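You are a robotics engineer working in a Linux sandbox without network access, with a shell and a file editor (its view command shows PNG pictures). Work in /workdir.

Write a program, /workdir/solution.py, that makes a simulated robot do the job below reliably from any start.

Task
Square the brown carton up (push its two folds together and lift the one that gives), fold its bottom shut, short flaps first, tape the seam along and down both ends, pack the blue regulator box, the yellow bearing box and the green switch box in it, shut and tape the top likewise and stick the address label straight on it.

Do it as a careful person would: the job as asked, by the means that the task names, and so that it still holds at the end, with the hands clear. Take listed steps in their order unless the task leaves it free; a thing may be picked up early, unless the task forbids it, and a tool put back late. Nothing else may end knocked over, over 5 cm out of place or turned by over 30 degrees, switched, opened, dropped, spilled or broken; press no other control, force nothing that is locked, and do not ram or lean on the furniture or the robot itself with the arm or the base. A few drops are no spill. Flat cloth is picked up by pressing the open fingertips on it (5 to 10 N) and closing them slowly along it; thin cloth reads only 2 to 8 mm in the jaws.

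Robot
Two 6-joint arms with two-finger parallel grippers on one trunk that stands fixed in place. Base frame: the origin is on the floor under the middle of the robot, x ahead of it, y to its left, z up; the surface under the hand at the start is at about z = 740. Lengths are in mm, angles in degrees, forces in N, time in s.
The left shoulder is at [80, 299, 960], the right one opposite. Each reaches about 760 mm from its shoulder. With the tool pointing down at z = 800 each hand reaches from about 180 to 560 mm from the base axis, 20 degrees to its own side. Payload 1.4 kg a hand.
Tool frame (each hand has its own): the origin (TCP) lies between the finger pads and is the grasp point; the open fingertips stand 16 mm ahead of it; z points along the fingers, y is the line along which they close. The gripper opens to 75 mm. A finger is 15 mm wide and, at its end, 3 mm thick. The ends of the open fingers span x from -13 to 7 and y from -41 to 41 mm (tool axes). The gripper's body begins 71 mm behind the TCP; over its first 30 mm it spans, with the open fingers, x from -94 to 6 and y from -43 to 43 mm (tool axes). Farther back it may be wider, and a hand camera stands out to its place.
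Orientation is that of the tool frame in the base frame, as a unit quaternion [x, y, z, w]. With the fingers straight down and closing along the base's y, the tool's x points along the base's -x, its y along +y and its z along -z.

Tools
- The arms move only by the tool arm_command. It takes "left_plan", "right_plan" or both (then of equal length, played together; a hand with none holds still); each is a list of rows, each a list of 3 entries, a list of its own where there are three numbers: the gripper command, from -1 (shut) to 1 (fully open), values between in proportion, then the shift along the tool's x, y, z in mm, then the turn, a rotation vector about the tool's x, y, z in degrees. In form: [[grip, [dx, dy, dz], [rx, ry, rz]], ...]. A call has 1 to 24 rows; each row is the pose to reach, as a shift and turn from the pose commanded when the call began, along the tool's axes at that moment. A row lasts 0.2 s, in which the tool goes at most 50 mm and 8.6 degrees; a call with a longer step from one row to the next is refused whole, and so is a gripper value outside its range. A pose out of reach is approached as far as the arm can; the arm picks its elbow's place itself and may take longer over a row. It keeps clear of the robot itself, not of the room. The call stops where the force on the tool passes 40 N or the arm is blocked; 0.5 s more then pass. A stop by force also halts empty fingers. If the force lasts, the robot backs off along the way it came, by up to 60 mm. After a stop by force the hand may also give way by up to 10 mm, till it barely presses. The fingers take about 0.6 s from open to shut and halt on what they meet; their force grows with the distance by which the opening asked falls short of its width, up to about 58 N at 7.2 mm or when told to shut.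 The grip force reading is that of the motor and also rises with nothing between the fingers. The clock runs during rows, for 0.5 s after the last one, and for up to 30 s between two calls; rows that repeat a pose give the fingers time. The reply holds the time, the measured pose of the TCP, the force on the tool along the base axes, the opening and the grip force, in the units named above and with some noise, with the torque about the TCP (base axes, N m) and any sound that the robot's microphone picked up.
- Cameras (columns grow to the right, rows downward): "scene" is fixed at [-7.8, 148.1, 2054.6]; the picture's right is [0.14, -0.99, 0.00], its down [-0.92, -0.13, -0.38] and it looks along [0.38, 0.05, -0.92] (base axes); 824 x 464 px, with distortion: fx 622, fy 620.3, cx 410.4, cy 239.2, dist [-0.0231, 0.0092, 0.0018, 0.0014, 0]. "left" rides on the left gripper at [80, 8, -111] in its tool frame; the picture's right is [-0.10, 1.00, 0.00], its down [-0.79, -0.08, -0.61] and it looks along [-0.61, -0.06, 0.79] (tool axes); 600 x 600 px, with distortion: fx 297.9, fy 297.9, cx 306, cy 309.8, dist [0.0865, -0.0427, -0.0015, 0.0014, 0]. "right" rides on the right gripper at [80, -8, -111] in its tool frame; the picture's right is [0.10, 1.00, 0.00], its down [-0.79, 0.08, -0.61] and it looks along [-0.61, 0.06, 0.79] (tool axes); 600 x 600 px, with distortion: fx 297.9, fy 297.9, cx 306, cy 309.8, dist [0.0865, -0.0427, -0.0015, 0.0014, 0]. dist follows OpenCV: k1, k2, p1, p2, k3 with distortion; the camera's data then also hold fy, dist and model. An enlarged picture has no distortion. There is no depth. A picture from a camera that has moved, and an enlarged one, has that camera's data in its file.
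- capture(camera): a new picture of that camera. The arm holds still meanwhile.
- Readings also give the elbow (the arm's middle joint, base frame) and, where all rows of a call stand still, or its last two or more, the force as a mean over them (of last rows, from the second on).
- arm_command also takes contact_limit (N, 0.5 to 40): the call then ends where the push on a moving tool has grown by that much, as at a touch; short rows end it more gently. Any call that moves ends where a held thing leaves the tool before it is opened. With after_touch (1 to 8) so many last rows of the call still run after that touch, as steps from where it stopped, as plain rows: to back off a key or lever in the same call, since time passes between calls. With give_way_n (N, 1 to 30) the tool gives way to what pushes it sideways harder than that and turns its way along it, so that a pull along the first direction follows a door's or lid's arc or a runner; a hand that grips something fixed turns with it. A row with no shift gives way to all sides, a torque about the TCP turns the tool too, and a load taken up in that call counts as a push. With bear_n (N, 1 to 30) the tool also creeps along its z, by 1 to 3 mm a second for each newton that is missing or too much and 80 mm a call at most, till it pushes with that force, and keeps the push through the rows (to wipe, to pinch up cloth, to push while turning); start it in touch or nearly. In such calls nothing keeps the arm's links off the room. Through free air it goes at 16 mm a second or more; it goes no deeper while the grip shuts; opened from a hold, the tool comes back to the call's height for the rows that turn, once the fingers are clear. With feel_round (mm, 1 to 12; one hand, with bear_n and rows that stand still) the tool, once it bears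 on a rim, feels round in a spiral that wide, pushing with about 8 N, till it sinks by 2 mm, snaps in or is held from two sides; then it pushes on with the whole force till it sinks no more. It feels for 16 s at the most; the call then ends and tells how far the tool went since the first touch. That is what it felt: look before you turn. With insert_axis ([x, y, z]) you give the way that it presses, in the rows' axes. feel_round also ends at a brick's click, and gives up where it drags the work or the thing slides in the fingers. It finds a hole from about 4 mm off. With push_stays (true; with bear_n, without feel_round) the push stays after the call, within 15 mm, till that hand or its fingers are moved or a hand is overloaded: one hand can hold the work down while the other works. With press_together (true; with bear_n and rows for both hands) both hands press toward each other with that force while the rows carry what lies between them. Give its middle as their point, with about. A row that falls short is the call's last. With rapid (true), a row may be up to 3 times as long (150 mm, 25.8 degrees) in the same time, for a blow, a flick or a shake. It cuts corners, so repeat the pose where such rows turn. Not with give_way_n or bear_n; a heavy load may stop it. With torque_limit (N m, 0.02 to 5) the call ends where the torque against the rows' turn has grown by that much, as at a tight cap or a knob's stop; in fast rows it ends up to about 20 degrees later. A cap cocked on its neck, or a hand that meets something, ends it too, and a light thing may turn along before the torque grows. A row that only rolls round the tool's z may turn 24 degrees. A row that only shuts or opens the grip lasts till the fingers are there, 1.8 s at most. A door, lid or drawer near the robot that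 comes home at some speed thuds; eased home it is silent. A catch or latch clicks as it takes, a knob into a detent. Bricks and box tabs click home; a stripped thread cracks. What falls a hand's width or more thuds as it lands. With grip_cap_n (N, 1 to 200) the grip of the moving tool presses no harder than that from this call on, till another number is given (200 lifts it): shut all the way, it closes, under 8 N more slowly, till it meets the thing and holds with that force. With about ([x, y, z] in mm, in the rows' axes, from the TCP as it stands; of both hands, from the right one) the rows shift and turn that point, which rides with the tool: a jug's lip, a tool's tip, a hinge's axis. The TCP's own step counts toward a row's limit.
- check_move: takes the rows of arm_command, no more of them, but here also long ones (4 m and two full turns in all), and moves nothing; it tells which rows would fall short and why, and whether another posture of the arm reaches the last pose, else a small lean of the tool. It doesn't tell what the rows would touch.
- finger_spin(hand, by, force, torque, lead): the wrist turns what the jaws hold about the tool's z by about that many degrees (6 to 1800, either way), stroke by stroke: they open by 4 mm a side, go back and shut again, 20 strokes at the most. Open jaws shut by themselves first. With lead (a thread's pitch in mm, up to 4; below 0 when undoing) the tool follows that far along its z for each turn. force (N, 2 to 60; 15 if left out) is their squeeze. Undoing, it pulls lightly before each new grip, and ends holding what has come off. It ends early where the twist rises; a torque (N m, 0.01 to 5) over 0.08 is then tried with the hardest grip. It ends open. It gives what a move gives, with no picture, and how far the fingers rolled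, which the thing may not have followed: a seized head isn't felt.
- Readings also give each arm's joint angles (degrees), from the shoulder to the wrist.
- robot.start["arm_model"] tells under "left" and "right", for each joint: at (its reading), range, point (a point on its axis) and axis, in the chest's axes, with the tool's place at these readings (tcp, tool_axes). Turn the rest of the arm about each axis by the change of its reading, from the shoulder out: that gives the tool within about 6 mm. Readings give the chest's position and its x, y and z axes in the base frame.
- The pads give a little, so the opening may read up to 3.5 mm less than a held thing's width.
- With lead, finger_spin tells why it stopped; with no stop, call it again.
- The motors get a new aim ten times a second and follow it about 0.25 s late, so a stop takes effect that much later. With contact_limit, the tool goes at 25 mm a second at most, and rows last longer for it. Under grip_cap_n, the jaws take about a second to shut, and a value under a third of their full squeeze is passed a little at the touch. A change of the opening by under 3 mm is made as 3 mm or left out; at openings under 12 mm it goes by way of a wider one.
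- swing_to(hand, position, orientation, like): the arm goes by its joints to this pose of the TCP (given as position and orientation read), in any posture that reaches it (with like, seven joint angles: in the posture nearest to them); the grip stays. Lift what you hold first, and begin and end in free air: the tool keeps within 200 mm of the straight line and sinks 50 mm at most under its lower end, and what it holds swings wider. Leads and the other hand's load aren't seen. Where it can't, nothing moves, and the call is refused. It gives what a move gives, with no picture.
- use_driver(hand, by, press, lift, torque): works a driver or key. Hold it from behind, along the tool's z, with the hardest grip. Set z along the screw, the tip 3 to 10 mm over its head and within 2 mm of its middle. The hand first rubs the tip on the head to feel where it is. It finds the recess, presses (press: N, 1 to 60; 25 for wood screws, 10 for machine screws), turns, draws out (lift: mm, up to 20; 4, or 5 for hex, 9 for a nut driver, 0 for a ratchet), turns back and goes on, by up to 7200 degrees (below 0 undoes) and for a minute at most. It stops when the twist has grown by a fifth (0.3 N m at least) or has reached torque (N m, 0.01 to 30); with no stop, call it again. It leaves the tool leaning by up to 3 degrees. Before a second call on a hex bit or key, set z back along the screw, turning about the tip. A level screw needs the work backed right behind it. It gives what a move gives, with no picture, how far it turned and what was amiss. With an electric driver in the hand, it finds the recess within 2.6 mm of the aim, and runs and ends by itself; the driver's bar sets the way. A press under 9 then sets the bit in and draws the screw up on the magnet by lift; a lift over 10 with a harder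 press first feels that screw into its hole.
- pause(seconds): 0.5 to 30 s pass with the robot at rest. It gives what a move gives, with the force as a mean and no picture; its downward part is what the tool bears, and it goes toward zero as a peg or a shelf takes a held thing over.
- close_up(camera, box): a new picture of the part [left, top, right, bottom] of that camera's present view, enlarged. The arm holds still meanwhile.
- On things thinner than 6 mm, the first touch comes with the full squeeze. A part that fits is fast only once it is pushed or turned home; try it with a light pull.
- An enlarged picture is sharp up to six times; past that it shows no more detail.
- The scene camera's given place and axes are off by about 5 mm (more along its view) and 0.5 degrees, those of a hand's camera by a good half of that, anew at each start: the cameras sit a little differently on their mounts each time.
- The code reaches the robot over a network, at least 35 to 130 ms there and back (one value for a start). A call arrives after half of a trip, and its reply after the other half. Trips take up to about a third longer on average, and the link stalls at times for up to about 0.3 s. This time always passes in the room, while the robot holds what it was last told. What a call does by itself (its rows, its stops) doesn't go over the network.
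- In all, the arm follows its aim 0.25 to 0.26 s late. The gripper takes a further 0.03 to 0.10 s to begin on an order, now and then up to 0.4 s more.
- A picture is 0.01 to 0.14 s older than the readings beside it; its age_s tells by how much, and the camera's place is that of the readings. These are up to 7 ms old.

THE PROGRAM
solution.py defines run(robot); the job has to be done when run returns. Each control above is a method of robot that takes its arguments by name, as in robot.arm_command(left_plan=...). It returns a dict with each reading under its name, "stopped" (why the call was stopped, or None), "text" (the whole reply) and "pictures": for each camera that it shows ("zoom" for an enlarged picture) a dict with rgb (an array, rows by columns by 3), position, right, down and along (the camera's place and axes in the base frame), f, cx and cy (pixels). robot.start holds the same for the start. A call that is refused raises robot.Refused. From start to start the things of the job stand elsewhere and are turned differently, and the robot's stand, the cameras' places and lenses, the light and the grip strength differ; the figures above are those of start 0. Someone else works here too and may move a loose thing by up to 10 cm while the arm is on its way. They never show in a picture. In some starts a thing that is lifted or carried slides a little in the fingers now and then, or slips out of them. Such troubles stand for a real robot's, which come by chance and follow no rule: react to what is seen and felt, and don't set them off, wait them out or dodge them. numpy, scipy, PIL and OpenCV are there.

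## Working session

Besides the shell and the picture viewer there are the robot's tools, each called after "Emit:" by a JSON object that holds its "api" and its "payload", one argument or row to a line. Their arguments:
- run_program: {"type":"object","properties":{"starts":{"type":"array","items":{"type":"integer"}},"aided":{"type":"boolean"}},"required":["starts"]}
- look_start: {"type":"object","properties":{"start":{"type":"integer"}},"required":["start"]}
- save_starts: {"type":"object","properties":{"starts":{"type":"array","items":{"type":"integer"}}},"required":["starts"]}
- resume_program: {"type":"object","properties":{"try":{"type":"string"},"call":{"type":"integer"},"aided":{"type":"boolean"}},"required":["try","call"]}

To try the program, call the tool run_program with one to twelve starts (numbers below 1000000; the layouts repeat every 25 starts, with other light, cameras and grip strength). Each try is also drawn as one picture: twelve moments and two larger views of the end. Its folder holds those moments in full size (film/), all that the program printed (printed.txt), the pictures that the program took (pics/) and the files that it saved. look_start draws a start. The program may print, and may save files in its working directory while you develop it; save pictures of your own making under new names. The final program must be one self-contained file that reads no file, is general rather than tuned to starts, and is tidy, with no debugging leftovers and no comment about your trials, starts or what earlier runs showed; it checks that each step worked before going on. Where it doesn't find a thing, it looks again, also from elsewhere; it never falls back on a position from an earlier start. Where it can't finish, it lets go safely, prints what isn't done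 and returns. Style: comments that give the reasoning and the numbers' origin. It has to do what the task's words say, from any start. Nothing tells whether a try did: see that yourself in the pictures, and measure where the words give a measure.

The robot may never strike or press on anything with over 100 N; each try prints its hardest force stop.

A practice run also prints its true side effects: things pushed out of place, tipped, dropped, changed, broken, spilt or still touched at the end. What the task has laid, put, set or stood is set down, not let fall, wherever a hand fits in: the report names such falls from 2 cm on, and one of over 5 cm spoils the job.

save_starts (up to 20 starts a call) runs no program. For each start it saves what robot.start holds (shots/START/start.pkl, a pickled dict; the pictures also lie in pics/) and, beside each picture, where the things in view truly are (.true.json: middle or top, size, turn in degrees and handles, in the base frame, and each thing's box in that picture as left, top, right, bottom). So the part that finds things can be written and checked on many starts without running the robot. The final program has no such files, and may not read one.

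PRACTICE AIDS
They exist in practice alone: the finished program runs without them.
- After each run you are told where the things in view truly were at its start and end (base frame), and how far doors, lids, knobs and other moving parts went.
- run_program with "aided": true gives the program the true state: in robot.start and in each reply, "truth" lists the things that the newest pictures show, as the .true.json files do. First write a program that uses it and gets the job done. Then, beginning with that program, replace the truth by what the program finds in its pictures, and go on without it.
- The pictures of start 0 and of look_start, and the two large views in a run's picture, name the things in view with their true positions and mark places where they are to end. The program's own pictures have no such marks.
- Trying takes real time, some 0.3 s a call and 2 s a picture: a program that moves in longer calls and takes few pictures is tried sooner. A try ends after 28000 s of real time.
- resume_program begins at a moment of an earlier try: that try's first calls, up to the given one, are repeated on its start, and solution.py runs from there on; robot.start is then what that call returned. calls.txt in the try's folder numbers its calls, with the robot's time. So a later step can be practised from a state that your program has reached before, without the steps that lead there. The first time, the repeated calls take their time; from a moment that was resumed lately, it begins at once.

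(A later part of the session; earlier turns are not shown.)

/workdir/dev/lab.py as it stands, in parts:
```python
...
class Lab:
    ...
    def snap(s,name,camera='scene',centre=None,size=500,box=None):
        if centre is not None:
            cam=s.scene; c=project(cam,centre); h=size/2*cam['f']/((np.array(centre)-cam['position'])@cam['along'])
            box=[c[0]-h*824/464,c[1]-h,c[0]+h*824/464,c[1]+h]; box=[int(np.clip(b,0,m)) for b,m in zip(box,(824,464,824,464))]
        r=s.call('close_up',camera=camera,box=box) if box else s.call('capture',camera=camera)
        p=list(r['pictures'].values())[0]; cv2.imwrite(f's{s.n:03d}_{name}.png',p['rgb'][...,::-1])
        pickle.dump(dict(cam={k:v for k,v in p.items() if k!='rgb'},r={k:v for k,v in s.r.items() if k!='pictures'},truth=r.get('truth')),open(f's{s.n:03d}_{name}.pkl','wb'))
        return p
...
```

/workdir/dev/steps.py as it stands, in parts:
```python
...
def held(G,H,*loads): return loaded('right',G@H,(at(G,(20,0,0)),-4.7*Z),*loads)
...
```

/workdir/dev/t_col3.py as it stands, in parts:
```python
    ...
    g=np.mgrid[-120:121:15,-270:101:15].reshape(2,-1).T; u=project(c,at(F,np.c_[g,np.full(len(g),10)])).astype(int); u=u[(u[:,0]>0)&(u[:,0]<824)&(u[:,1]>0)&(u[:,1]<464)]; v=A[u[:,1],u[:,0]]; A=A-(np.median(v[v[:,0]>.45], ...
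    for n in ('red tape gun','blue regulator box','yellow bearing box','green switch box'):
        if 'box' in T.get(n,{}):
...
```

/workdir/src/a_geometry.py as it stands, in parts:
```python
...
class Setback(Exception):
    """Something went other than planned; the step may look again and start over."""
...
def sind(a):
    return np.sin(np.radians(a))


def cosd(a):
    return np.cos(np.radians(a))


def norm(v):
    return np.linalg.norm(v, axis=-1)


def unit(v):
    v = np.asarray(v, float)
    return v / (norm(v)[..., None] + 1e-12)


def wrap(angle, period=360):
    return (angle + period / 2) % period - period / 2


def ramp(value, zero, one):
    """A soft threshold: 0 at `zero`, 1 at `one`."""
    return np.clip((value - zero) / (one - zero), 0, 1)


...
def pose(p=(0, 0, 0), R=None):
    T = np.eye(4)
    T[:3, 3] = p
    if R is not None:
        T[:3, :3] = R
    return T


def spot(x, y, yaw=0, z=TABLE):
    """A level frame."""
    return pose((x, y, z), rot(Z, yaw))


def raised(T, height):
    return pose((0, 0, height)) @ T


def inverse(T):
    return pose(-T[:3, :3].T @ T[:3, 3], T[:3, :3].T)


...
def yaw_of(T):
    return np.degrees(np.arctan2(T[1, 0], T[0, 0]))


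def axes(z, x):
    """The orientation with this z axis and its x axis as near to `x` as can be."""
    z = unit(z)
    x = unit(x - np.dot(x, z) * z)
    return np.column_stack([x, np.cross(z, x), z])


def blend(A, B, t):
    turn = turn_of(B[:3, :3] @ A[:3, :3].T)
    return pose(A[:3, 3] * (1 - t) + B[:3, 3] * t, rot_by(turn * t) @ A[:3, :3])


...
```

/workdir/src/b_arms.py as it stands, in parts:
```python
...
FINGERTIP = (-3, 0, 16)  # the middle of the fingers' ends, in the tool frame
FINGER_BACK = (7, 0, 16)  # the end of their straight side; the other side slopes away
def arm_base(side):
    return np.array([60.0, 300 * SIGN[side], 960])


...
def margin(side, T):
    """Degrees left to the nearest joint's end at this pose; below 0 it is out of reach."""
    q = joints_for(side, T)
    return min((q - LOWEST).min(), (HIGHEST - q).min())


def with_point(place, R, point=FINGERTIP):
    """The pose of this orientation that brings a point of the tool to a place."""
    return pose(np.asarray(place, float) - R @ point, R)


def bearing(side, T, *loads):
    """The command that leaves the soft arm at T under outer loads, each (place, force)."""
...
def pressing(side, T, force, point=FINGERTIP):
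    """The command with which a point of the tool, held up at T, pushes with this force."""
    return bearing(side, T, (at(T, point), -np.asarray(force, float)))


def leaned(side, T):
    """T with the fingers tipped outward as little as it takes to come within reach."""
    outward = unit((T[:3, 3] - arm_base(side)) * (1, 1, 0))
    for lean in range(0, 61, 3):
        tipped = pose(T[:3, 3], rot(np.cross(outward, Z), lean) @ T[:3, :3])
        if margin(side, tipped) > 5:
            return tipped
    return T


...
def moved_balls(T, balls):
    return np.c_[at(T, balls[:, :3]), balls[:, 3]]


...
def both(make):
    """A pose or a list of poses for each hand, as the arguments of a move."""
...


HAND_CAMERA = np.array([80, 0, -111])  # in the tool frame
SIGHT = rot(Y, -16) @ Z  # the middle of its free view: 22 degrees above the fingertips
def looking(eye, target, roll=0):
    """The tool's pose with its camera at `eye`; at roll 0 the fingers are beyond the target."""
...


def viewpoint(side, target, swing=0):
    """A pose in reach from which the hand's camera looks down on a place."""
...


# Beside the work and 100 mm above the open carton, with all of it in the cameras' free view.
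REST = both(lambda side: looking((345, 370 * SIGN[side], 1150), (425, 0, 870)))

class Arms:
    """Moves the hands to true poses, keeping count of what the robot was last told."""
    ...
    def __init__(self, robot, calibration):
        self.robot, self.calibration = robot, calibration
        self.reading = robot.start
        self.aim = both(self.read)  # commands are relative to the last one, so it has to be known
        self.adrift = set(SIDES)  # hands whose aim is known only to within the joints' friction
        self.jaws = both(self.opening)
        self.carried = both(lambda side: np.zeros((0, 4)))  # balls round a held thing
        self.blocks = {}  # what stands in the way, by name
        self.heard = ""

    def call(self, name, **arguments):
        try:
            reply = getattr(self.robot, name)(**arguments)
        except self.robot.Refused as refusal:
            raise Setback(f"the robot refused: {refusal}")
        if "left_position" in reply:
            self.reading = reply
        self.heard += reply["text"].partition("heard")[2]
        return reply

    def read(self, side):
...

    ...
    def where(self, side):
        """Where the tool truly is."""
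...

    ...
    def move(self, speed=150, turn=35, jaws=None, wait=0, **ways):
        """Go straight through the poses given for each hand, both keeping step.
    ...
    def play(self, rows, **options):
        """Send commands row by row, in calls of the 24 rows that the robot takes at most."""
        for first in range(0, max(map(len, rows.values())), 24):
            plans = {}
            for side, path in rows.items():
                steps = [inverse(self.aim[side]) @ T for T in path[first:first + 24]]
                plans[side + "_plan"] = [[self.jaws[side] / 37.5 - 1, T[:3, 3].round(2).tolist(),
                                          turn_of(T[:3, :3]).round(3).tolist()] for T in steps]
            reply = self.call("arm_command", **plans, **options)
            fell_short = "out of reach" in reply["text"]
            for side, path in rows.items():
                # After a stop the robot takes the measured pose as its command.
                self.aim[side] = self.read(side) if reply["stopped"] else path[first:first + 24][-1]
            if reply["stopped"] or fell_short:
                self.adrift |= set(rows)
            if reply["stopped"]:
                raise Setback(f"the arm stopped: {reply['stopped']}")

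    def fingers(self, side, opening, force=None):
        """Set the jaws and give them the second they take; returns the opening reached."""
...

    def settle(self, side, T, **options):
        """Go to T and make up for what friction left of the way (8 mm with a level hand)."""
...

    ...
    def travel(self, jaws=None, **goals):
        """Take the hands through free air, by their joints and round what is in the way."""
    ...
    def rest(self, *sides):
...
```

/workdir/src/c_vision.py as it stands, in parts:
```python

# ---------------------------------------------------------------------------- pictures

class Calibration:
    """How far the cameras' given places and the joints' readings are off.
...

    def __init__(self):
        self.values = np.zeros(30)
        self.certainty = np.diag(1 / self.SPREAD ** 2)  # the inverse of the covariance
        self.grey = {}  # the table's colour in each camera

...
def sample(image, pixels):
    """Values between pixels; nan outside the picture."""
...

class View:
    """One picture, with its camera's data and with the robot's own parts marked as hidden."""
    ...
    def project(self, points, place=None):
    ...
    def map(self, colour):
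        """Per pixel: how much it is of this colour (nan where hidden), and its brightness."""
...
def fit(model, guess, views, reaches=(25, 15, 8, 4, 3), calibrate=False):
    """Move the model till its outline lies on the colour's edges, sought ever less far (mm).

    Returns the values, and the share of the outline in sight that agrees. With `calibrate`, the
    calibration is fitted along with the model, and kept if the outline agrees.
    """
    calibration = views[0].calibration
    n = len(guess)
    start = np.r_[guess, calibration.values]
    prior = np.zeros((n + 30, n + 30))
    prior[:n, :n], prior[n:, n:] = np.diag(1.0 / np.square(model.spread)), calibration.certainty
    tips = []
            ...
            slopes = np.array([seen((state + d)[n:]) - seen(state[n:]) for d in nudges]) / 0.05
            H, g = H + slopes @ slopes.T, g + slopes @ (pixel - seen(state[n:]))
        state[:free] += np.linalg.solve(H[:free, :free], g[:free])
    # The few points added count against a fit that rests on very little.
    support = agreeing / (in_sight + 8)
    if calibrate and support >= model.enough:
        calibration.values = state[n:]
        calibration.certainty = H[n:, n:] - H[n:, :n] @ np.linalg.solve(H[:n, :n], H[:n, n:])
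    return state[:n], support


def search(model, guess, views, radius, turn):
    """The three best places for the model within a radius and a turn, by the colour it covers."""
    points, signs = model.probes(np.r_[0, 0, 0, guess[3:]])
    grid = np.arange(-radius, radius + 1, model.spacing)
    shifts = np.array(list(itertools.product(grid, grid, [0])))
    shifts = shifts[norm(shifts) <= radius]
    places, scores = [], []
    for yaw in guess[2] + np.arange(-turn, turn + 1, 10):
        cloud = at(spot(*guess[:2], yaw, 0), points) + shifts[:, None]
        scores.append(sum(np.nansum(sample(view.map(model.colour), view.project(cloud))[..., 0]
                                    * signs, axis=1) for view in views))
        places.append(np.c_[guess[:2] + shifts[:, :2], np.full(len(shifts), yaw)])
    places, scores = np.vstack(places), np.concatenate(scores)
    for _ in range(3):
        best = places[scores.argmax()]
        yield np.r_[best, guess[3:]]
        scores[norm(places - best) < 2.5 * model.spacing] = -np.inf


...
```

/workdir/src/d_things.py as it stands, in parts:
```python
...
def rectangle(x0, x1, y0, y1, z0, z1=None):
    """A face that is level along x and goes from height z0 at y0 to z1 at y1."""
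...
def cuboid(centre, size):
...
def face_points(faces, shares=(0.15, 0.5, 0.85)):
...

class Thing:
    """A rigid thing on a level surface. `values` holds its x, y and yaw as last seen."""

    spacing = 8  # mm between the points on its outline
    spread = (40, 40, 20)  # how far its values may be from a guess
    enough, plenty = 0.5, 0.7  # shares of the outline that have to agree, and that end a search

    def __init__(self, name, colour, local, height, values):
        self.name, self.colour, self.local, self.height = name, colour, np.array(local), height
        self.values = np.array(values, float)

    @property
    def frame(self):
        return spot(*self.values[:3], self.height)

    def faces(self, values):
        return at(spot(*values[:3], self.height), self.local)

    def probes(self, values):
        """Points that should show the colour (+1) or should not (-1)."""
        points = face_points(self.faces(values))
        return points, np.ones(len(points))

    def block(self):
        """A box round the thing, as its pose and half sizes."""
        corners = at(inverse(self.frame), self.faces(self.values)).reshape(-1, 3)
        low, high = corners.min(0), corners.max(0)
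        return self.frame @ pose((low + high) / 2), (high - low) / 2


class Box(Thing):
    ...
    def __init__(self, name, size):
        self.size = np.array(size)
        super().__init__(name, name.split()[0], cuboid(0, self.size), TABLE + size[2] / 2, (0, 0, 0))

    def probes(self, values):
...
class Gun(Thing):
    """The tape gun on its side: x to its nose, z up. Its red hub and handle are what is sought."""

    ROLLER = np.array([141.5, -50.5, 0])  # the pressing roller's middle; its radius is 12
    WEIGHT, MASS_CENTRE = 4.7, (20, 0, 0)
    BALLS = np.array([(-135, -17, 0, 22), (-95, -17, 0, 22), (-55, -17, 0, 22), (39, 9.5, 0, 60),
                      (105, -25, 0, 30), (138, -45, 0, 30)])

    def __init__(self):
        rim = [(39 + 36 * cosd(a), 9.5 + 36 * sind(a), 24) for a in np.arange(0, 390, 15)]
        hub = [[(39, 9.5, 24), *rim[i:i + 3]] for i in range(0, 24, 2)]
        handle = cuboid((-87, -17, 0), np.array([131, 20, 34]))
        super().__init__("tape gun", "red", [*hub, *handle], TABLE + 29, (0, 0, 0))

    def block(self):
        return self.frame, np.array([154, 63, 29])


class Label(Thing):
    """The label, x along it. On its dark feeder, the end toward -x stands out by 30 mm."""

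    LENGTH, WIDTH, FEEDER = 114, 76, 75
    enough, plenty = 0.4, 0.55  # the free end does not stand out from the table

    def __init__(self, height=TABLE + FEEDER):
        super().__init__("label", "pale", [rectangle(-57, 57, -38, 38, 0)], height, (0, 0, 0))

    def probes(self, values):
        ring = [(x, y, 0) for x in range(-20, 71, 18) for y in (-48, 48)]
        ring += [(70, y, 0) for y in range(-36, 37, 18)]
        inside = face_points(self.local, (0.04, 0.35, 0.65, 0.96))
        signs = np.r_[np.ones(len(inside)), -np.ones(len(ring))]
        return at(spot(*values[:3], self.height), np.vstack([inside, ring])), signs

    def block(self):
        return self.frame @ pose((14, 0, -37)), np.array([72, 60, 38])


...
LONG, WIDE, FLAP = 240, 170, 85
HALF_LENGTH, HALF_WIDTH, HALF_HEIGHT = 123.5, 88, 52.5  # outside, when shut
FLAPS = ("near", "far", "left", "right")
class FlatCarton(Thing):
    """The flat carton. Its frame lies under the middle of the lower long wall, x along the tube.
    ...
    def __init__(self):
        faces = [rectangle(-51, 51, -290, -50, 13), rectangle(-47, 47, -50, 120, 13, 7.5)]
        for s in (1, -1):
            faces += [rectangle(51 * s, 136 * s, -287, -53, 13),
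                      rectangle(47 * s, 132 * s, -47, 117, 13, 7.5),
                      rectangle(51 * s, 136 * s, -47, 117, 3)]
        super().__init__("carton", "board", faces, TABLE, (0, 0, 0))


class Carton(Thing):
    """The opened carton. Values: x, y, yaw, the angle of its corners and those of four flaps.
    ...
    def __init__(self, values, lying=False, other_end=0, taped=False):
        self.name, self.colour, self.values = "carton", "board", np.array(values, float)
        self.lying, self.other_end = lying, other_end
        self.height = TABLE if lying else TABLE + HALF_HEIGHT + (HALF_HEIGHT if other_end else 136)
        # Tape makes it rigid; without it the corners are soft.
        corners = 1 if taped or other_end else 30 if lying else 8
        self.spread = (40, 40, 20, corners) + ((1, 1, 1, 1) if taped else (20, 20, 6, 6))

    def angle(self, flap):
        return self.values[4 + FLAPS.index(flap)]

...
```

```bash
cd /workdir; python3 - <<'E'
import re
p='src/c_vision.py'; s=open(p).read()
i=s.index('def search(')
s=s[:i]+'''def search(model, views, radius, turn):
    """The three best places for the model within a radius and a turn, by the colour it covers."""
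    guess, step = model.values, model.spacing
    points, weights = model.probes(np.r_[0, 0, 0, guess[3:]])
    n, rim = int(radius // step), int(norm(points[:, :2]).max() // step) + 1
    grid = np.dstack(np.mgrid[-n - rim:n + rim + 1, -n - rim:n + rim + 1]) * step + guess[:2]
    heights = np.round(points[:, 2] / step) * step
    layers = {}
    for height in set(heights):
        plane = np.dstack([grid, np.full(grid.shape[:2], height)])
        layers[height] = np.nansum([sample(view.map(model.colour), view.project(plane))[..., 0]
                                    for view in views], axis=0)
    yaws = guess[2] + np.arange(-turn, turn + 1, 10)
    scores = np.zeros((len(yaws), 2 * n + 1, 2 * n + 1))
    for score, yaw in zip(scores, yaws):
        cells = np.round(at(spot(0, 0, yaw), points)[:, :2] / step).astype(int) + rim
        for (i, j), height, weight in zip(cells, heights, weights):
            score += weight * layers[height][i:i + 2 * n + 1, j:j + 2 * n + 1]
    for _ in range(3):
        k, i, j = np.unravel_index(scores.argmax(), scores.shape)
        yield np.r_[grid[i + rim, j + rim], yaws[k], guess[3:]]
        scores[max(k - 2, 0):k + 3, max(i - 2, 0):i + 3, max(j - 2, 0):j + 3] = -np.inf


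def locate(models, views, radius, turn):
    """The support, values and model of the best fit: where a model is expected, else round there."""
    def best(results):
        return max(results, key=lambda result: result[0])

    support, values, model = best((*fit(model, model.values, views), model) for model in models)
    searches = [(model, search(model, views, radius, turn)) for model in models]
    for _ in range(3):
        if support < model.plenty:
            results = [(*fit(model, next(places), views), model) for model, places in searches]
            support, values, model = best([(support, values, model)] + results)
    return support, values, model
'''
s=s.replace("    return state[:n], support\n","    return support, state[:n]\n").replace("Returns the values, and the share of the outline in sight that agrees.","Returns the share of the outline in sight that agrees, and the values.")
open(p,'w').write(s)

p='src/b_arms.py'; s=open(p).read()
s=s.replace('''# Beside the work and 100 mm above the open carton, with all of it in the cameras' free view.
REST = both(lambda side: looking((345, 370 * SIGN[side], 1150), (425, 0, 870)))''','''# Beside the work, out of the scene camera's way and with the whole carton in the hands' view.
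REST = both(lambda side: looking((230, 390 * SIGN[side], 1050), (425, 0, 850), 15 * SIGN[side]))''')
s=s.replace('''def leaned(side, T):
    """T with the fingers tipped outward as little as it takes to come within reach."""
    outward = unit((T[:3, 3] - arm_base(side)) * (1, 1, 0))
    for lean in range(0, 61, 3):
        tipped = pose(T[:3, 3], rot(np.cross(outward, Z), lean) @ T[:3, :3])
''','''def leaned(side, T, point=FINGERTIP):
    """T tipped outward about a point of the tool, as little as it takes to come within reach."""
    outward = unit((T[:3, 3] - arm_base(side)) * (1, 1, 0))
    for lean in range(0, 61, 3):
        tipped = with_point(at(T, point), rot(np.cross(outward, Z), lean) @ T[:3, :3], point)
''')
s=s.replace('''        self.heard = ""

''','''        self.moves = 0  # tells whether anything may have changed since a look

''').replace('''        self.heard += reply["text"].partition("heard")[2]
''','')
s=s.replace('''            reply = self.call("arm_command", **plans, **options)
''','''            reply = self.call("arm_command", **plans, **options)
            self.moves += 1
''')
open(p,'w').write(s)

p='src/d_things.py'; s=open(p).read()
s=s.replace('''        """Points that should show the colour (+1) or should not (-1)."""''','''        """Points with weights: above 0 where the colour should show, below where it should not."""''')
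s=s.replace('''TABLE + size[2] / 2, (0, 0, 0))''','''TABLE + size[2] / 2, AHEAD)''').replace("TABLE + 29, (0, 0, 0))","TABLE + 29, AHEAD)").replace("faces, TABLE, (0, 0, 0))","faces, TABLE, values)")
s=s.replace('''class Thing:
''','''AHEAD = (480, 0, 0)  # the middle of the arms' reach, round which a thing is first sought


class Thing:
''')
s=s.replace('''    def block(self):
        return self.frame, np.array([154, 63, 29])
''','''    def probes(self, values):
        # Without the places beside the handle and round the hub, any big red thing would do.
        red = face_points(self.local, (0.3, 0.7))
        beside = [(x, y, 0) for x in range(-150, -20, 12) for y in (-42, 8)]
        beside += [(39 + 50 * cosd(a), 9.5 + 50 * sind(a), 24) for a in range(0, 360, 12)]
        weights = np.r_[np.ones(len(red)), -np.ones(len(beside))]
        return at(spot(*values[:3], self.height), np.vstack([red, beside])), weights

    def block(self):
        return self.frame, np.array([154, 63, 29])
''')
s=s.replace('''    def __init__(self, height=TABLE + FEEDER):
        super().__init__("label", "pale", [rectangle(-57, 57, -38, 38, 0)], height, (0, 0, 0))''','''    def __init__(self, values=AHEAD, height=TABLE + FEEDER):
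        super().__init__("label", "pale", [rectangle(-57, 57, -38, 38, 0)], height, values)''')
s=s.replace('''    def __init__(self):
        faces = [rectangle(-51, 51, -290''','''    def __init__(self, values=AHEAD):
        faces = [rectangle(-51, 51, -290''')
s=s.replace('''        self.lying, self.other_end = lying, other_end
''','''        self.lying, self.other_end, self.taped = lying, other_end, taped
''')
s=s.replace('''    def angle(self, flap):
''','''    def but(self, place=None, **flaps):
        """The same carton at another x, y and yaw, or with other flap angles."""
        angles = [flaps.get(flap, self.angle(flap)) for flap in FLAPS]
        values = [*(self.values[:3] if place is None else place), self.values[3], *angles]
        return Carton(values, self.lying, self.other_end, self.taped)

    def angle(self, flap):
''')
open(p,'w').write(s)
E
cat > src/e_job.py <<'E'


# ---------------------------------------------------------------------------- looking, and starting over

class Unfinished(Exception):
    """A step has failed too often for the job to go on."""


class Job:
    """What is known about the things, with the means to look at them and to repeat a step."""

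    def __init__(self, robot):
        self.arms = Arms(robot, Calibration())
        self.scene = View("scene", robot.start["pictures"]["scene"], self.arms)
        self.carton, self.gun, self.label = FlatCarton(), Gun(), Label()
        self.gun_home = None
        self.boxes = [Box("blue regulator box", (75, 55, 40)), Box("yellow bearing box", (52, 52, 30)),
                      Box("green switch box", (70, 40, 34))]
        self.held = both(lambda side: None)  # a thing, and the tool's pose in that thing's frame
        self.expected = []  # what the carton may have become since the last look
        self.seen, self.seen_after = [], None  # the last pictures; the move before the last look

    def do(self, step, *arguments, tries=4):
        """Call a step till it returns True. It does so only when it sees its aim reached."""
        for _ in range(tries + 1):
            try:
                if step(self, *arguments):
                    return
            except Setback as setback:
                print(f"{step.__name__}: {setback}")
                self.recover()
        raise Unfinished(step.__name__)

    def picture(self, camera):
        return View(camera, self.arms.call("capture", camera=camera)["pictures"][camera], self.arms)

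    def views(self, thing, radius=100):
        """Pictures from each camera that faces the thing's surroundings; the far one enlarges."""
        T, half = thing.block()
        pixels = self.scene.project(at(T, cuboid(0, 2 * (half + (radius, radius, 0))).reshape(-1, 3)))
        size = self.scene.rgb.shape[1::-1]
        box = np.clip([np.fmin.reduce(pixels), np.fmax.reduce(pixels)], 0, size)
        views = []
        if (box[1] - box[0]).min() > 40:
            reply = self.arms.call("close_up", camera="scene", box=box.astype(int).ravel().tolist())
            views.append(View("scene", reply["pictures"]["zoom"], self.arms))
        for side in SIDES:
            ray = at(inverse(self.arms.where(side)), T[:3, 3]) - HAND_CAMERA
            if unit(ray) @ SIGHT > cosd(40) and norm(ray) < 750 and not self.held[side]:
                views.append(self.picture(side))
        self.seen = views
        return views

    def sight(self, *things, radius=130, turn=40):
        """Which of these is seen with the hands where they are, now with its values; or None."""
        views = self.views(things[0], radius)
        if not views:
            return None
        support, values, thing = locate(things, views, radius, turn)
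        if support < thing.enough:
            return None
        thing.values = values
        self.arms.blocks[thing.name] = thing.block()
        return thing

    def find(self, *things, radius=130, turn=40):
        """Like `sight`, but if need be a free hand goes to look from three more sides."""
        centre = things[0].block()[0][:3, 3]
        free = [side for side in SIDES if not self.held[side]]
        side = max(free, key=lambda side: SIGN[side] * centre[1])
        thing = self.sight(*things, radius=radius, turn=turn)
        for swing in (0, 40, -40):
            if thing is None:
                self.arms.travel(**{side: viewpoint(side, centre, swing)})
                thing = self.sight(*things, radius=radius + 60, turn=turn)
        if thing is None:
            raise Setback(f"the {things[0].name} is not to be seen")
        return thing

    def expect(self, *cartons):
        """Say what an action will make of the carton. The next look tells whether it did."""
        self.expected = list(cartons)
        self.arms.blocks["expected"] = cartons[0].block()

    def look(self):
        """The carton, as seen with the hands out of the way."""
        self.arms.rest()
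        if self.seen_after != self.arms.moves:
            self.carton = self.find(*self.expected, self.carton)
            self.expected, self.seen_after = [], self.arms.moves
            self.arms.blocks.pop("expected", None)
        return self.carton

    def confirm(self, thing):
        """A glance just before the touch, since a thing may be moved while the arm is on its way."""
        before = thing.values
        if self.sight(thing) and norm(thing.values[:2] - before[:2]) > 15:
            raise Setback(f"the {thing.name} has been moved")
        thing.values = before

    def take(self, side, thing, grasp):
        self.held[side] = thing, grasp
        self.arms.carried[side] = moved_balls(inverse(grasp), thing.balls)
        self.arms.blocks.pop(thing.name, None)

    def let_go(self, side, opening):
        """Open the jaws; what they held is taken to lie where the hand has brought it."""
        thing, grasp = self.held[side]
        T = self.arms.where(side) @ inverse(grasp)
        thing.values = np.array([*T[:2, 3], yaw_of(T)])
        self.held[side], self.arms.carried[side] = None, np.zeros((0, 4))
        self.arms.blocks[thing.name] = thing.block()
        self.arms.fingers(side, opening)

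    def back_off(self, side):
        """Take one hand out of whatever it touches, along its fingers and then upward."""
        arms = self.arms
        if self.held[side] and arms.opening(side) < self.held[side][0].width / 2:
            print(f"the {self.held[side][0].name} has slipped out of the fingers")
            self.let_go(side, 45)
        if not self.held[side] and 1 < arms.opening(side) < 20:
            arms.fingers(side, 25)
        T = arms.where(side)
        if max(gap(T, REST[side])) > 30:
            T = T if self.held[side] else T @ pose((0, 0, -30))
            arms.move(speed=80, **{side: [T, leaned(side, raised(T, 70))]})

    def recover(self):
        """Get the hands clear and empty after a setback, as far as that can be done."""
        for action, side in itertools.product((Job.back_off, put_away), SIDES):
            for _ in range(2):
                try:
                    action(self, side)
                    break
                except Setback as setback:
                    print(f"while getting the {side} hand free: {setback}")
E
cat > src/f_steps.py <<'E'


# ---------------------------------------------------------------------------- getting ready
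# A step looks first and returns True if its aim is reached. Otherwise it acts, and `Job.do`
# calls it again.

# Camera place, point looked at and roll for the left hand, mirrored for the right one. Of the
# poses in reach, these leave the least doubt about the fingertips: about 1.3 mm.
CALIBRATION_POSES = (((370, 220, 940), (460, 70), 0), ((290, 320, 990), (520, -130), -120),
                     ((460, 90, 1020), (500, 140), -20), ((450, 380, 940), (550, 20), 40),
                     ((430, 180, 1080), (420, 170), 0), ((340, 300, 910), (550, -50), -20))


def find_carton(job):
    job.arms.rest()
    return job.find(job.carton, radius=450, turn=70)


def calibrate(job):
    """Fit cameras and joint offsets to the flat carton's outline, seen from many postures."""
    def posture(side, eye, target, roll):
        mirror = np.array([1, SIGN[side], 1])
        return looking(eye * mirror, (*target, TABLE) * mirror, roll * SIGN[side])

    arms, carton = job.arms, job.look()
    before = job.seen
    views = []
    for left, right in zip(CALIBRATION_POSES, CALIBRATION_POSES[::-1]):
        arms.travel(left=posture("left", *left), right=posture("right", *right),
                    jaws=both(lambda side: 75))
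        views += [job.picture(side) for side in SIDES]
    place = carton.frame
    if gap(place, job.look().frame)[0] > 5:
        raise Setback("the carton was moved meanwhile")
    support, values = fit(carton, carton.values, before + views, (40, 25, 15, 8, 4, 3), calibrate=True)
    if support < carton.enough:
        raise Setback("the pictures of the carton disagree")
    carton.values = values
    return True


def find_tools(job):
    job.find(job.label, radius=560, turn=60)
    job.gun_home = job.find(job.gun, radius=620, turn=180).frame
    return True


# ---------------------------------------------------------------------------- handling the tape gun

def gun_grasp(x, z, backward=False, lean=0):
    return pose((x, -17, z), rot(Y, -lean) @ axes(-Z, X if backward else -X))


# The right wrist can hold the gun upright over the seam only with the backward grasp, and reaches
# that grasp only when the nose points to the right. So the gun waits that way, beside the work.
PLAIN_GRASP = gun_grasp(-58, -3)
TAPING_GRASP = gun_grasp(-34, -5, backward=True, lean=9)
GUN_PARK = spot(430, -470, -90, Gun().height)


def holding_gun(job, G, *loads):
    """The command that holds the gun at G against its weight and other loads."""
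    weight = at(G, Gun.MASS_CENTRE), -Gun.WEIGHT * Z
    return bearing("right", G @ job.held["right"][1], weight, *loads)


def grip(job, side, thing, grasp, opening, force, height):
    """Take a thing that lies on the table, with a last look at it from just above."""
    arms = job.arms
    planned = thing.frame
    arms.travel(jaws={side: opening}, **{side: leaned(side, raised(planned @ grasp, height))})
    job.sight(thing)
    if (np.array(gap(planned, thing.frame)) > (20, 10)).any():
        raise Setback(f"the {thing.name} has been moved")
    arms.settle(side, thing.frame @ grasp, speed=100)
    if abs(arms.fingers(side, 0, force) - thing.width) > 7:
        arms.fingers(side, opening)
        raise Setback(f"the jaws did not get the {thing.name}")
    job.take(side, thing, grasp)


def take_gun(job, grasp):
    grip(job, "right", job.gun, grasp, 50, 200, 70)
    job.arms.move(right=holding_gun(job, raised(job.gun.frame, 45)), speed=100)


def put_gun(job, G):
    arms, grasp = job.arms, job.held["right"][1]
    arms.travel(right=holding_gun(job, raised(G, 45)))
    arms.move(right=[holding_gun(job, raised(G, 15)), holding_gun(job, G), G @ grasp], speed=60)
    job.let_go("right", 50)
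    arms.move(right=leaned("right", raised(G @ grasp, 70)))


def move_gun(job, G):
    distance, angle = gap(job.find(job.gun, turn=180).frame, G)
    if distance < 25 and angle < 10:
        return True
    take_gun(job, PLAIN_GRASP)
    put_gun(job, G)


def put_away(job, side):
    """Set down what a hand still holds after a setback. The label would stick, so it stays."""
    thing, grasp = job.held[side] or (None, None)
    if isinstance(thing, Gun):
        put_gun(job, GUN_PARK)
    elif isinstance(thing, Box):
        put_box_down(job)


# ---------------------------------------------------------------------------- squaring the carton up

SHUT = both(lambda side: 0)


def drag_flat(job):
    """Draw the flat carton to where both hands reach it and nothing is in their way."""
    arms, carton = job.arms, job.look()
    # 154 is the carton's half depth and a finger's width; the left hand needs 130 mm beside it.
    goal = spot(min(445, job.label.values[0] - Label.LENGTH / 2 - 154), 50)
    start = carton.frame
    distance, angle = gap(start, goal)
    if distance < 20 and angle < 5:
        return True
    if abs(start[1, 3] - goal[1, 3]) > 40:
        # Sideways first, so as not to shove the boxes that stand beyond it.
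        goal[0, 3] = min(goal[0, 3], start[0, 3])
    # The soft arms and the fingers' creep leave it a fifth of the way behind, 25 mm at most.
    way = goal[:3, 3] - start[:3, 3]
    beyond = pose(unit(way) * min(25, 10 + norm(way) / 5)) @ goal

    def on_top(side, F, height, force=0):
        place = at(F, (-25, 35 if side == "left" else -170, 12 + height))
        T = with_point(place, F[:3, :3] @ rot(X, -15 * SIGN[side]) @ DOWN)
        return pressing(side, leaned(side, T), -force * Z)

    arms.travel(jaws=SHUT, **both(lambda side: on_top(side, start, 70)))
    job.confirm(carton)
    job.expect(FlatCarton((*goal[:2, 3], 0)))
    arms.move(speed=50, **both(lambda side: [on_top(side, start, 0), on_top(side, start, 0, 5)]))
    arms.move(speed=60, turn=15, **both(lambda side: [
        on_top(side, blend(start, beyond, t), 0, 5) for t in (0.25, 0.5, 0.75, 1)]))
    arms.move(**both(lambda side: on_top(side, beyond, 70)))


def stop_finger(F, lean=45, aside=0, height=0):
    """The left hand's shut fingers on the table, as a stop just beside the left fold."""
    return F @ with_point((0, 127 + aside, height), rot(X, -lean) @ DOWN)


FORWARD = rot(Y, -20) @ DOWN  # the right hand has to reach out to come to the carton's middle


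def open_up(job):
    """Push the two folds together and lift the right one, till the flat carton springs open."""
    arms, carton = job.arms, job.look()
    if isinstance(carton, Carton) and carton.values[3] > 20:
        return True
    F = carton.frame

    def stop(push, lean=45):
        # The table's friction takes the rest of the push.
        return pressing("left", stop_finger(F, lean), F[:3, :3] @ (0, -0.7 * push, -6))

    def finger(inward, height, lean=0):
        return F @ with_point((0, inward - 290, height + 2), rot(X, lean) @ FORWARD)

    def pushing(inward, height, push, lean=0, sunk=0):
        toward_stop = F[:3, :3] @ unit((0, LONG + WIDE - inward, -height))
        return pressing("right", finger(inward + 2, height - sunk, lean), push * toward_stop, (-3, 0, 10))

    def lift(height, push):
        inward = (LONG + WIDE) * (1 - unit((LONG + WIDE, height))[0])
        arms.move(left=stop(push), right=pushing(inward, height, push), speed=40)
        return norm(at(arms.where("left"), FINGERTIP) - at(arms.where("right"), FINGERTIP))

    def arc(corner, push):
        # The finger slides down the wall as that comes upright, so that it keeps to the corner.
        share = ramp(corner, 30, 80)
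        return pushing(WIDE * (1 - cosd(corner)), WIDE * sind(corner), push, 8 - 16 * share, 14 * share)

    arms.travel(left=stop_finger(F, height=70), right=finger(-22, 70), jaws=SHUT)
    job.confirm(carton)
    job.expect(*[Carton([*carton.values[:3], corner, 0, 0, 0, 0], lying=True) for corner in (40, 20)])
    arms.move(left=stop_finger(F, height=18), right=finger(-22, 18))
    arms.move(left=stop_finger(F, height=-16), right=finger(-22, -6), speed=30)
    arms.move(right=[finger(-22, -2), finger(12, -2)], speed=30)
    lift(40, 5)
    # So near its dead centre the push has a lever of a millimetre or two: it takes 10 to 25 N.
    span = lift(80, 6)
    if not any(lift(80, push) < span - 15 for push in range(10, 31, 4)):
        lift(3, 3)
        raise Setback("the folds did not give")
    arms.move(left=stop(4, 50), right=[arc(corner, 5) for corner in (55, 70, 85, 95, 105)], speed=60)
    arms.move(right=[arc(corner, 0) for corner in (90, 75, 60, 45, 35)] + [finger(-5, 150)], speed=80)
    arms.move(left=[stop_finger(F, 50, 15, 10), stop_finger(F, 40, 60, 130)])


def astride(F, corner, dip, half=30):
    """The right hand's open jaws astride the right fold, pointing `dip` below level."""
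    fold = np.array([-LONG / 2 - WIDE * cosd(corner), 2 + WIDE * sind(corner)])
    across, wall = np.array([sind(dip), cosd(dip)]), -np.array([sind(corner), cosd(corner)])
    # One fingertip lies on the upper wall, the other on the right wall once that is steep enough.
    normal = wall if corner > dip else -across
    middle = np.linalg.solve([(0, 1), normal], [fold[1] + 3 - half * across[1],
                                                3 + normal @ (fold + half * across)])
    return F @ with_point((0, *middle), rot(X, 90 - dip) @ FORWARD)


def square_up(job):
    """The walls spring back by 44 degrees from where they are held, so hold them at 135."""
    arms, carton = job.arms, job.look()
    F, start = carton.frame, carton.values[3]
    if start > 83:
        return True

    def hand(corner, share=1):
        # Inward as long as the wall is low, downward past upright: that way the carton stays put.
        force = (0, np.interp(corner, (0, 30, 60, 90, 130), (4, 4, 5, 3, 0)),
                 -np.interp(corner, (0, 30, 60, 90, 120, 150), (0, 1, 3, 6, 4, 3)))
        T = astride(F, corner, np.interp(corner, (90, 150), (64, 77)))
        return pressing("right", T, share * F[:3, :3] @ force)

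    arms.travel(left=stop_finger(F, 50, 3, 70), right=pose((0, -20, 35)) @ hand(start, 0),
                jaws={"left": 0, "right": 60})
    job.confirm(carton)
    job.expect(*[Carton([*carton.values[:3], corner, 0, 0, 0, 0], lying=True) for corner in (90, 70)])
    arms.move(left=stop_finger(F, 50, 3, 18))
    arms.move(left=stop_finger(F, 50, 3, -16), speed=30)
    arms.move(right=[pose((0, -15, 0)) @ hand(start, 0), hand(start, 0)]
              + [hand(corner) for corner in np.linspace(start + 5, 95, 6)], speed=50)
    arms.move(left=[stop_finger(F, 50, 25, 10), stop_finger(F, 30, 130, 130)])
    # The creases give with a time constant of 3 s. The last 6 degrees only press on the stop.
    arms.move(right=[hand(corner) for corner in (110, 125, 135, 141)], speed=40, wait=11)
    away = pose((0, -40, 60)) @ hand(85, 0)
    try:
        arms.move(right=[hand(corner, 0) for corner in (135, 120, 105, 90)] + [away], speed=60)
    except Setback:  # the robot takes the fold's leaving the open jaws for a slip
        arms.move(right=away, speed=60)


def stand_up(job):
    """Lift the lying tube by the upper bottom flap, draw it near and roll it onto its far end."""
    arms, carton = job.arms, job.look()
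    if not carton.lying:
        return True
    x, y, yaw = 435, 10, 15  # where both hands reach the short flaps
    half = 51 + FLAP
    lying_edge = at(carton.frame, (half, 0, 0))
    standing_edge = at(spot(x, y, yaw), (-HALF_WIDTH, 0, 0))

    def tube(way, height, tilt):
        """The tube's middle with its lower far edge so far on its way, and tilted about it."""
        edge = lying_edge + (standing_edge - lying_edge) * way + height * Z
        heading = carton.values[2] + (yaw - carton.values[2]) * way ** 2
        return with_point(edge, rot(Z, heading) @ rot(Y, tilt), (half, 0, -HALF_WIDTH))

    def pinch(K, bend):
        """The left hand on the flap, which is bent up so that the wrist stays in its range."""
        flap = K[:3, :3] @ rot(Y, bend) @ -X
        return pose(at(K, (-51, 35, 86.5)) + 60 * flap, axes(-flap, K[:3, 1]))

    def rim(K, R, depth, low):
        """The open jaws round the flap's edge."""
        return pose(at(K, (-half, 35, 86.5)) + R @ (0, low, depth), R)

    first = raised(rim(tube(0, 0, 0), pinch(tube(0, 0, 0), 25)[:3, :3], 15, 0), 8)
    arms.travel(left=pose((-35, 0, 15)) @ first, jaws={"left": 75})
    job.confirm(carton)
    job.expect(Carton([x, y + 20, yaw, 85, 0, 0, 0, 0]))
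    arms.move(left=first, speed=60)
    arms.move(left=pinch(tube(0, 0, 5), 20), jaws={"left": 0}, speed=50, wait=0.8)
    if not 0.8 < arms.opening("left") < 7:
        raise Setback("the jaws did not get the flap")
    # Hanging from the flap it slopes by 50 degrees; set on its edge, it goes over at 57.
    arms.move(left=[pinch(tube(*stage), bend) for stage, bend in (
        ((0.1, 0, 20), 18), ((0.35, 5, 35), 15), ((0.6, 12, 45), 10), ((1, 12, 50), 8))], speed=80)
    arms.move(left=[pinch(tube(1, -5, 50), 8), pinch(tube(1, -5, 62), -2)], speed=40)
    # It rolls on inside the open jaws; a flap that was bent inward would block the short ones.
    R = pinch(tube(1, 0, 60), 0)[:3, :3]
    lower = -np.sign(R[2, 1])
    arms.move(left=rim(tube(1, 0, 63), R, 25, 0), jaws={"left": 37.5}, wait=0.4)
    arms.move(left=[rim(tube(1, 0, tilt), R, 25, 15 * lower) for tilt in (70, 80, 90)], speed=50)
    last = rim(tube(1, 0, 90), R, 25, 0)
    arms.move(left=last, jaws={"left": 75}, wait=0.4)
    arms.move(left=last @ pose((0, 0, -55)))


# ---------------------------------------------------------------------------- sliding and turning it

def clamp(side, K, half, gap=0, force=0, bear=0, pitch=None, lean=25):
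    """A hand's shut fingertips on one of two opposite walls, on the y axis of K."""
    s = SIGN[side]
    if pitch is None:  # the hand on the far side has to reach out more
        pitch = np.interp(-s * yaw_of(K), (-50, 0, 50), (-8, -30, -50))
    point = (-3, -3 * s, 16)
    T = K @ with_point((0, s * (half + gap), 0), rot(Y, pitch) @ rot(X, -s * lean) @ DOWN, point)
    return pressing(side, T, -s * force * K[:3, 1] + bear * Z, point)


def place(job, x, y, yaw):
    """Slide the standing carton between two fingertips; a wide turn takes several holds."""
    arms, carton = job.arms, job.look()
    turn = yaw - carton.values[2]
    if norm(carton.values[:2] - (x, y)) < 15 and abs(turn) < 6:
        return True
    # The line between the fingertips can lie within 55 degrees of the base's y.
    holds = [(np.clip(axis + turn, -55, 55) - axis, axis, half)
             for quarter, half in ((0, HALF_LENGTH), (90, HALF_WIDTH))
             for axis in [wrap(carton.values[2] + quarter, 180)] if abs(axis) < 62]
    turn, axis, half = min(holds, key=lambda hold: abs(turn - hold[0]))
    # Tape is slippery, so the end walls are taken beside its lane.
    offset = pose((-35 if half == HALF_LENGTH else 0, 0, 0))
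    start = spot(*carton.values[:2], axis, carton.height - 30)
    end = spot(x, y, axis + turn, carton.height - 30)
    force = 5 if carton.other_end else 3.5  # packed, it is heavier

    def hand(side, K, gap=0, force=0, height=0):
        return clamp(side, raised(K @ offset, height), half, gap, force)

    arms.travel(jaws=SHUT, **both(lambda side: hand(side, start, 30, height=75)))
    job.confirm(carton)
    job.expect(carton.but((x, y, carton.values[2] + turn)))
    arms.move(**both(lambda side: hand(side, start, 20)))
    arms.move(speed=50, **both(lambda side: [hand(side, start), hand(side, start, 0, force)]))
    arms.move(speed=100, turn=30, **both(lambda side: [
        hand(side, blend(start, end, t), 0, force) for t in np.linspace(0, 1, 10)[1:]]))
    arms.move(speed=80, **both(lambda side: hand(side, end, 20)))
    arms.move(**both(lambda side: hand(side, end, 30, height=75)))


def tumble(job):
    """Turn the carton a quarter over, by letting it swing between two fingertips off its middle."""
    arms, carton = job.arms, job.look()
    if carton.other_end and not carton.lying:
        return True
    x, y = carton.tube(carton.values)[:2, 3]
    yaw = carton.values[2]
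    if carton.lying:
        # Held at the open end, it comes upright. The rows are x, height and the hands' pitch.
        way = ((-57, 100, -45), (-57, 135, -22), (-57, 165, 0), (-30, 145, 0), (0, 125, 0), (0, 107, -8))
        after = Carton([x, y, yaw, 90, 0, 0, 0, 0], other_end=90)
    else:
        # Held near the robot, it comes to lie with the open end that way.
        way = ((-45, 135, -48), (-45, 180, -25), (-45, 208, -12), (-20, 180, -12), (20, 160, -12),
               (20, 135, -12))
        after = Carton([x + 25, y, yaw, 90, 0, 0, 0, 0], lying=True, other_end=90)

    def hand(side, row, gap=0, force=0, bear=0, height=0):
        K = spot(x, y, yaw) @ pose((row[0], 0, row[1] + height))
        return clamp(side, K, HALF_LENGTH, gap, force, bear, row[2], 40)

    arms.travel(jaws=SHUT, **both(lambda side: hand(side, way[0], 30, height=100)))
    job.confirm(carton)
    job.expect(after)
    arms.move(**both(lambda side: hand(side, way[0], 15)))
    # 10 N on each wall carry its 1.2 N surely, and still let it turn.
    arms.move(speed=50, **both(lambda side: [hand(side, way[0], 0, force) for force in (0, 3, 10)]))
    arms.move(speed=60, wait=0.6, **both(lambda side: [hand(side, row, 0, 10, 1) for row in way[1:3]]))
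    arms.move(speed=60, **both(lambda side: [
        hand(side, row, 0, 10, bear) for row, bear in zip(way[3:], (0.8, 0.5, 0))]))
    arms.move(speed=80, **both(lambda side: hand(side, way[-1], 25)))
    arms.move(**both(lambda side: hand(side, way[-1], 40, height=100)))


# ---------------------------------------------------------------------------- folding the flaps

def edge_force(inward, angle, stiffness):
    """The force on a flap's edge that holds it at this angle.

    A crease (N m per radian) yields past 11 degrees, to 0.36 of its stiffness. The untaped
    carton shears under any level push, so the force is as nearly downward as 7.5 N allow.
    """
    bend = max(angle, 6)
    across = stiffness * np.radians(min(bend, 11 + 0.36 * (bend - 11))) / FLAP * 1000
    along = min(across * cosd(angle) / sind(max(angle, 1)), np.sqrt(max(7.5 ** 2 - across ** 2, 0)))
    return (across * (cosd(angle) * inward - sind(angle) * Z)
            - max(along, 0) * (sind(angle) * inward + cosd(angle) * Z))


def on_edge(side, carton, flap, angle, share=1, height=0, yaw=0, lane=0):
    """A hand with the straight side of its shut fingers across a flap's edge."""
    crease, inward = carton.crease(flap)
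    outward = sind(angle) * Z - cosd(angle) * inward
    edge = crease + FLAP * (sind(angle) * inward + cosd(angle) * Z) + 1.5 * min(1, angle / 45) * outward
    if flap == "far":  # it can only be drawn toward the hand
        heading, slant = -inward, np.interp(angle, (0, 40, 90), (68, 62, 52))
    else:
        heading, slant = inward, np.interp(angle, (0, 45, 90, 112, 135, 150), (78, 72, 60, 50, 34, 22))
    R = rot(Z, yaw) @ axes(sind(slant) * heading - cosd(slant) * Z, -Z)
    point = np.subtract(FINGER_BACK, (0, 0, np.interp(angle, (0, 90), (20, 14))))
    T = with_point(edge + height * Z + lane * carton.frame[:3, 0], R, point)
    force = edge_force(inward, angle, 1.15 if flap in ("near", "far") else 0.72)
    return pressing(side, T, share * force, point)


def fold_short_flaps(job):
    """Fold both at once, so that their pushes cancel, and as far in as they go."""
    arms, carton = job.arms, job.look()
    if min(carton.angle("left"), carton.angle("right")) > 70:
        return True

    def hand(side, angle, share=1, height=0):
        yaw = SIGN[side] * np.interp(angle, (30, 90), (20, 6))
        # Over the packed boxes the fingers have room only beyond the middle.
        return on_edge(side, carton, side, angle, share, height, yaw, 20 if carton.other_end else 0)

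    arms.travel(jaws=SHUT, **both(lambda side: hand(side, 0, 0, 40)))
    job.confirm(carton)
    job.expect(carton.but(left=88, right=88))
    arms.move(speed=30, **both(lambda side: [hand(side, 0, 0, -5), hand(side, 0)]))
    # Held for 7 s at their stop, they spring back just to level and let the long flaps pass.
    angles = (10, 20, 30, 45, 60, 75, 90, 105, 120, 130, 138)
    arms.move(speed=50, wait=7, **both(lambda side: [hand(side, angle) for angle in angles]))
    arms.move(speed=100, **both(lambda side: [hand(side, angle, 0, 3) for angle in (138, 120, 100, 80)]
                                + [hand(side, 60, 0, 70)]))


def fold_long_flap(job, flap):
    """Fold it shut once. It springs back half way, low enough for one hand to shut both."""
    arms, carton = job.arms, job.look()
    start = carton.angle(flap)
    if start > 38:
        return True
    side, yaw = ("right", 15) if flap == "near" else ("left", -30)

    def hand(angle, share=1, height=0):
        return {side: on_edge(side, carton, flap, angle, share, height, yaw)}

    def way(angles, *manner):
        return {side: [hand(angle, *manner)[side] for angle in angles]}

    start = max(start, 0)
    arms.travel(jaws={side: 0}, **hand(start, 0, 45))
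    job.confirm(carton)
    job.expect(carton.but(**{flap: 48}), carton.but(**{flap: 25}))
    arms.move(**hand(start, 0, 15))
    arms.move(speed=40, **hand(start, 0, -5))
    angles = [start] + [angle for angle in (5, 10, 15, 20, 30, 40, 50, 60, 70, 80, 90) if angle > start]
    arms.move(speed=50, wait=4, **way(angles))
    arms.move(**way((80, 60, 40), 0, 10))
    arms.move(**hand(30, 0, 50))


# ---------------------------------------------------------------------------- taping

TAPING_PLACE = (425, -50, 17)  # here the gun reaches from the right end wall to the far edge


def holder(S, height, force=0, across=0):
    """The left hand, its jaws across the seam, near the seam's left end."""
    point = (-5, 0, 16)
    R = S[:3, :3] @ rot(X, -np.interp(height, (0, 90), (20, 32))) @ axes(-Z, Y)
    return pressing("left", with_point(at(S, (across, 80, height)), R, point), -force * Z, point)


def hold_shut(job, carton):
    """Press both long flaps down with the left hand, one finger on each, beside the tape's lane."""
    arms, S = job.arms, carton.frame
    between_edges = FLAP * (sind(carton.angle("near")) - sind(carton.angle("far"))) / 2
    arms.travel(left=holder(S, 95), jaws={"left": 75})
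    job.confirm(carton)
    arms.settle("left", holder(S, 70, 0, between_edges))
    # 24 N are twice what the creases need; the rest keeps the carton from sliding under the gun.
    for height, force, opening in ((45, 0, 75), (30, 4, 72), (20, 10, 66), (8, 18, 60), (0, 24, 56)):
        arms.move(left=holder(S, height, force, between_edges * height / 45), jaws={"left": opening},
                  speed=60)
    if at(inverse(S) @ arms.where("left"), FINGERTIP)[2] > 12:
        raise Setback("the long flaps do not go down")


def run_gun(job, S):
    """Roll tape up the right end wall and along the seam, and cut it at the far edge."""
    arms = job.arms
    seam = S[:3, 1]
    wall = -HALF_LENGTH - 12  # the roller's middle when it touches the wall

    def roller_at(along, height, lean, push=0, down=0):
        """The gun nose down, its handle `lean` ahead; the roller pushes along the seam and down."""
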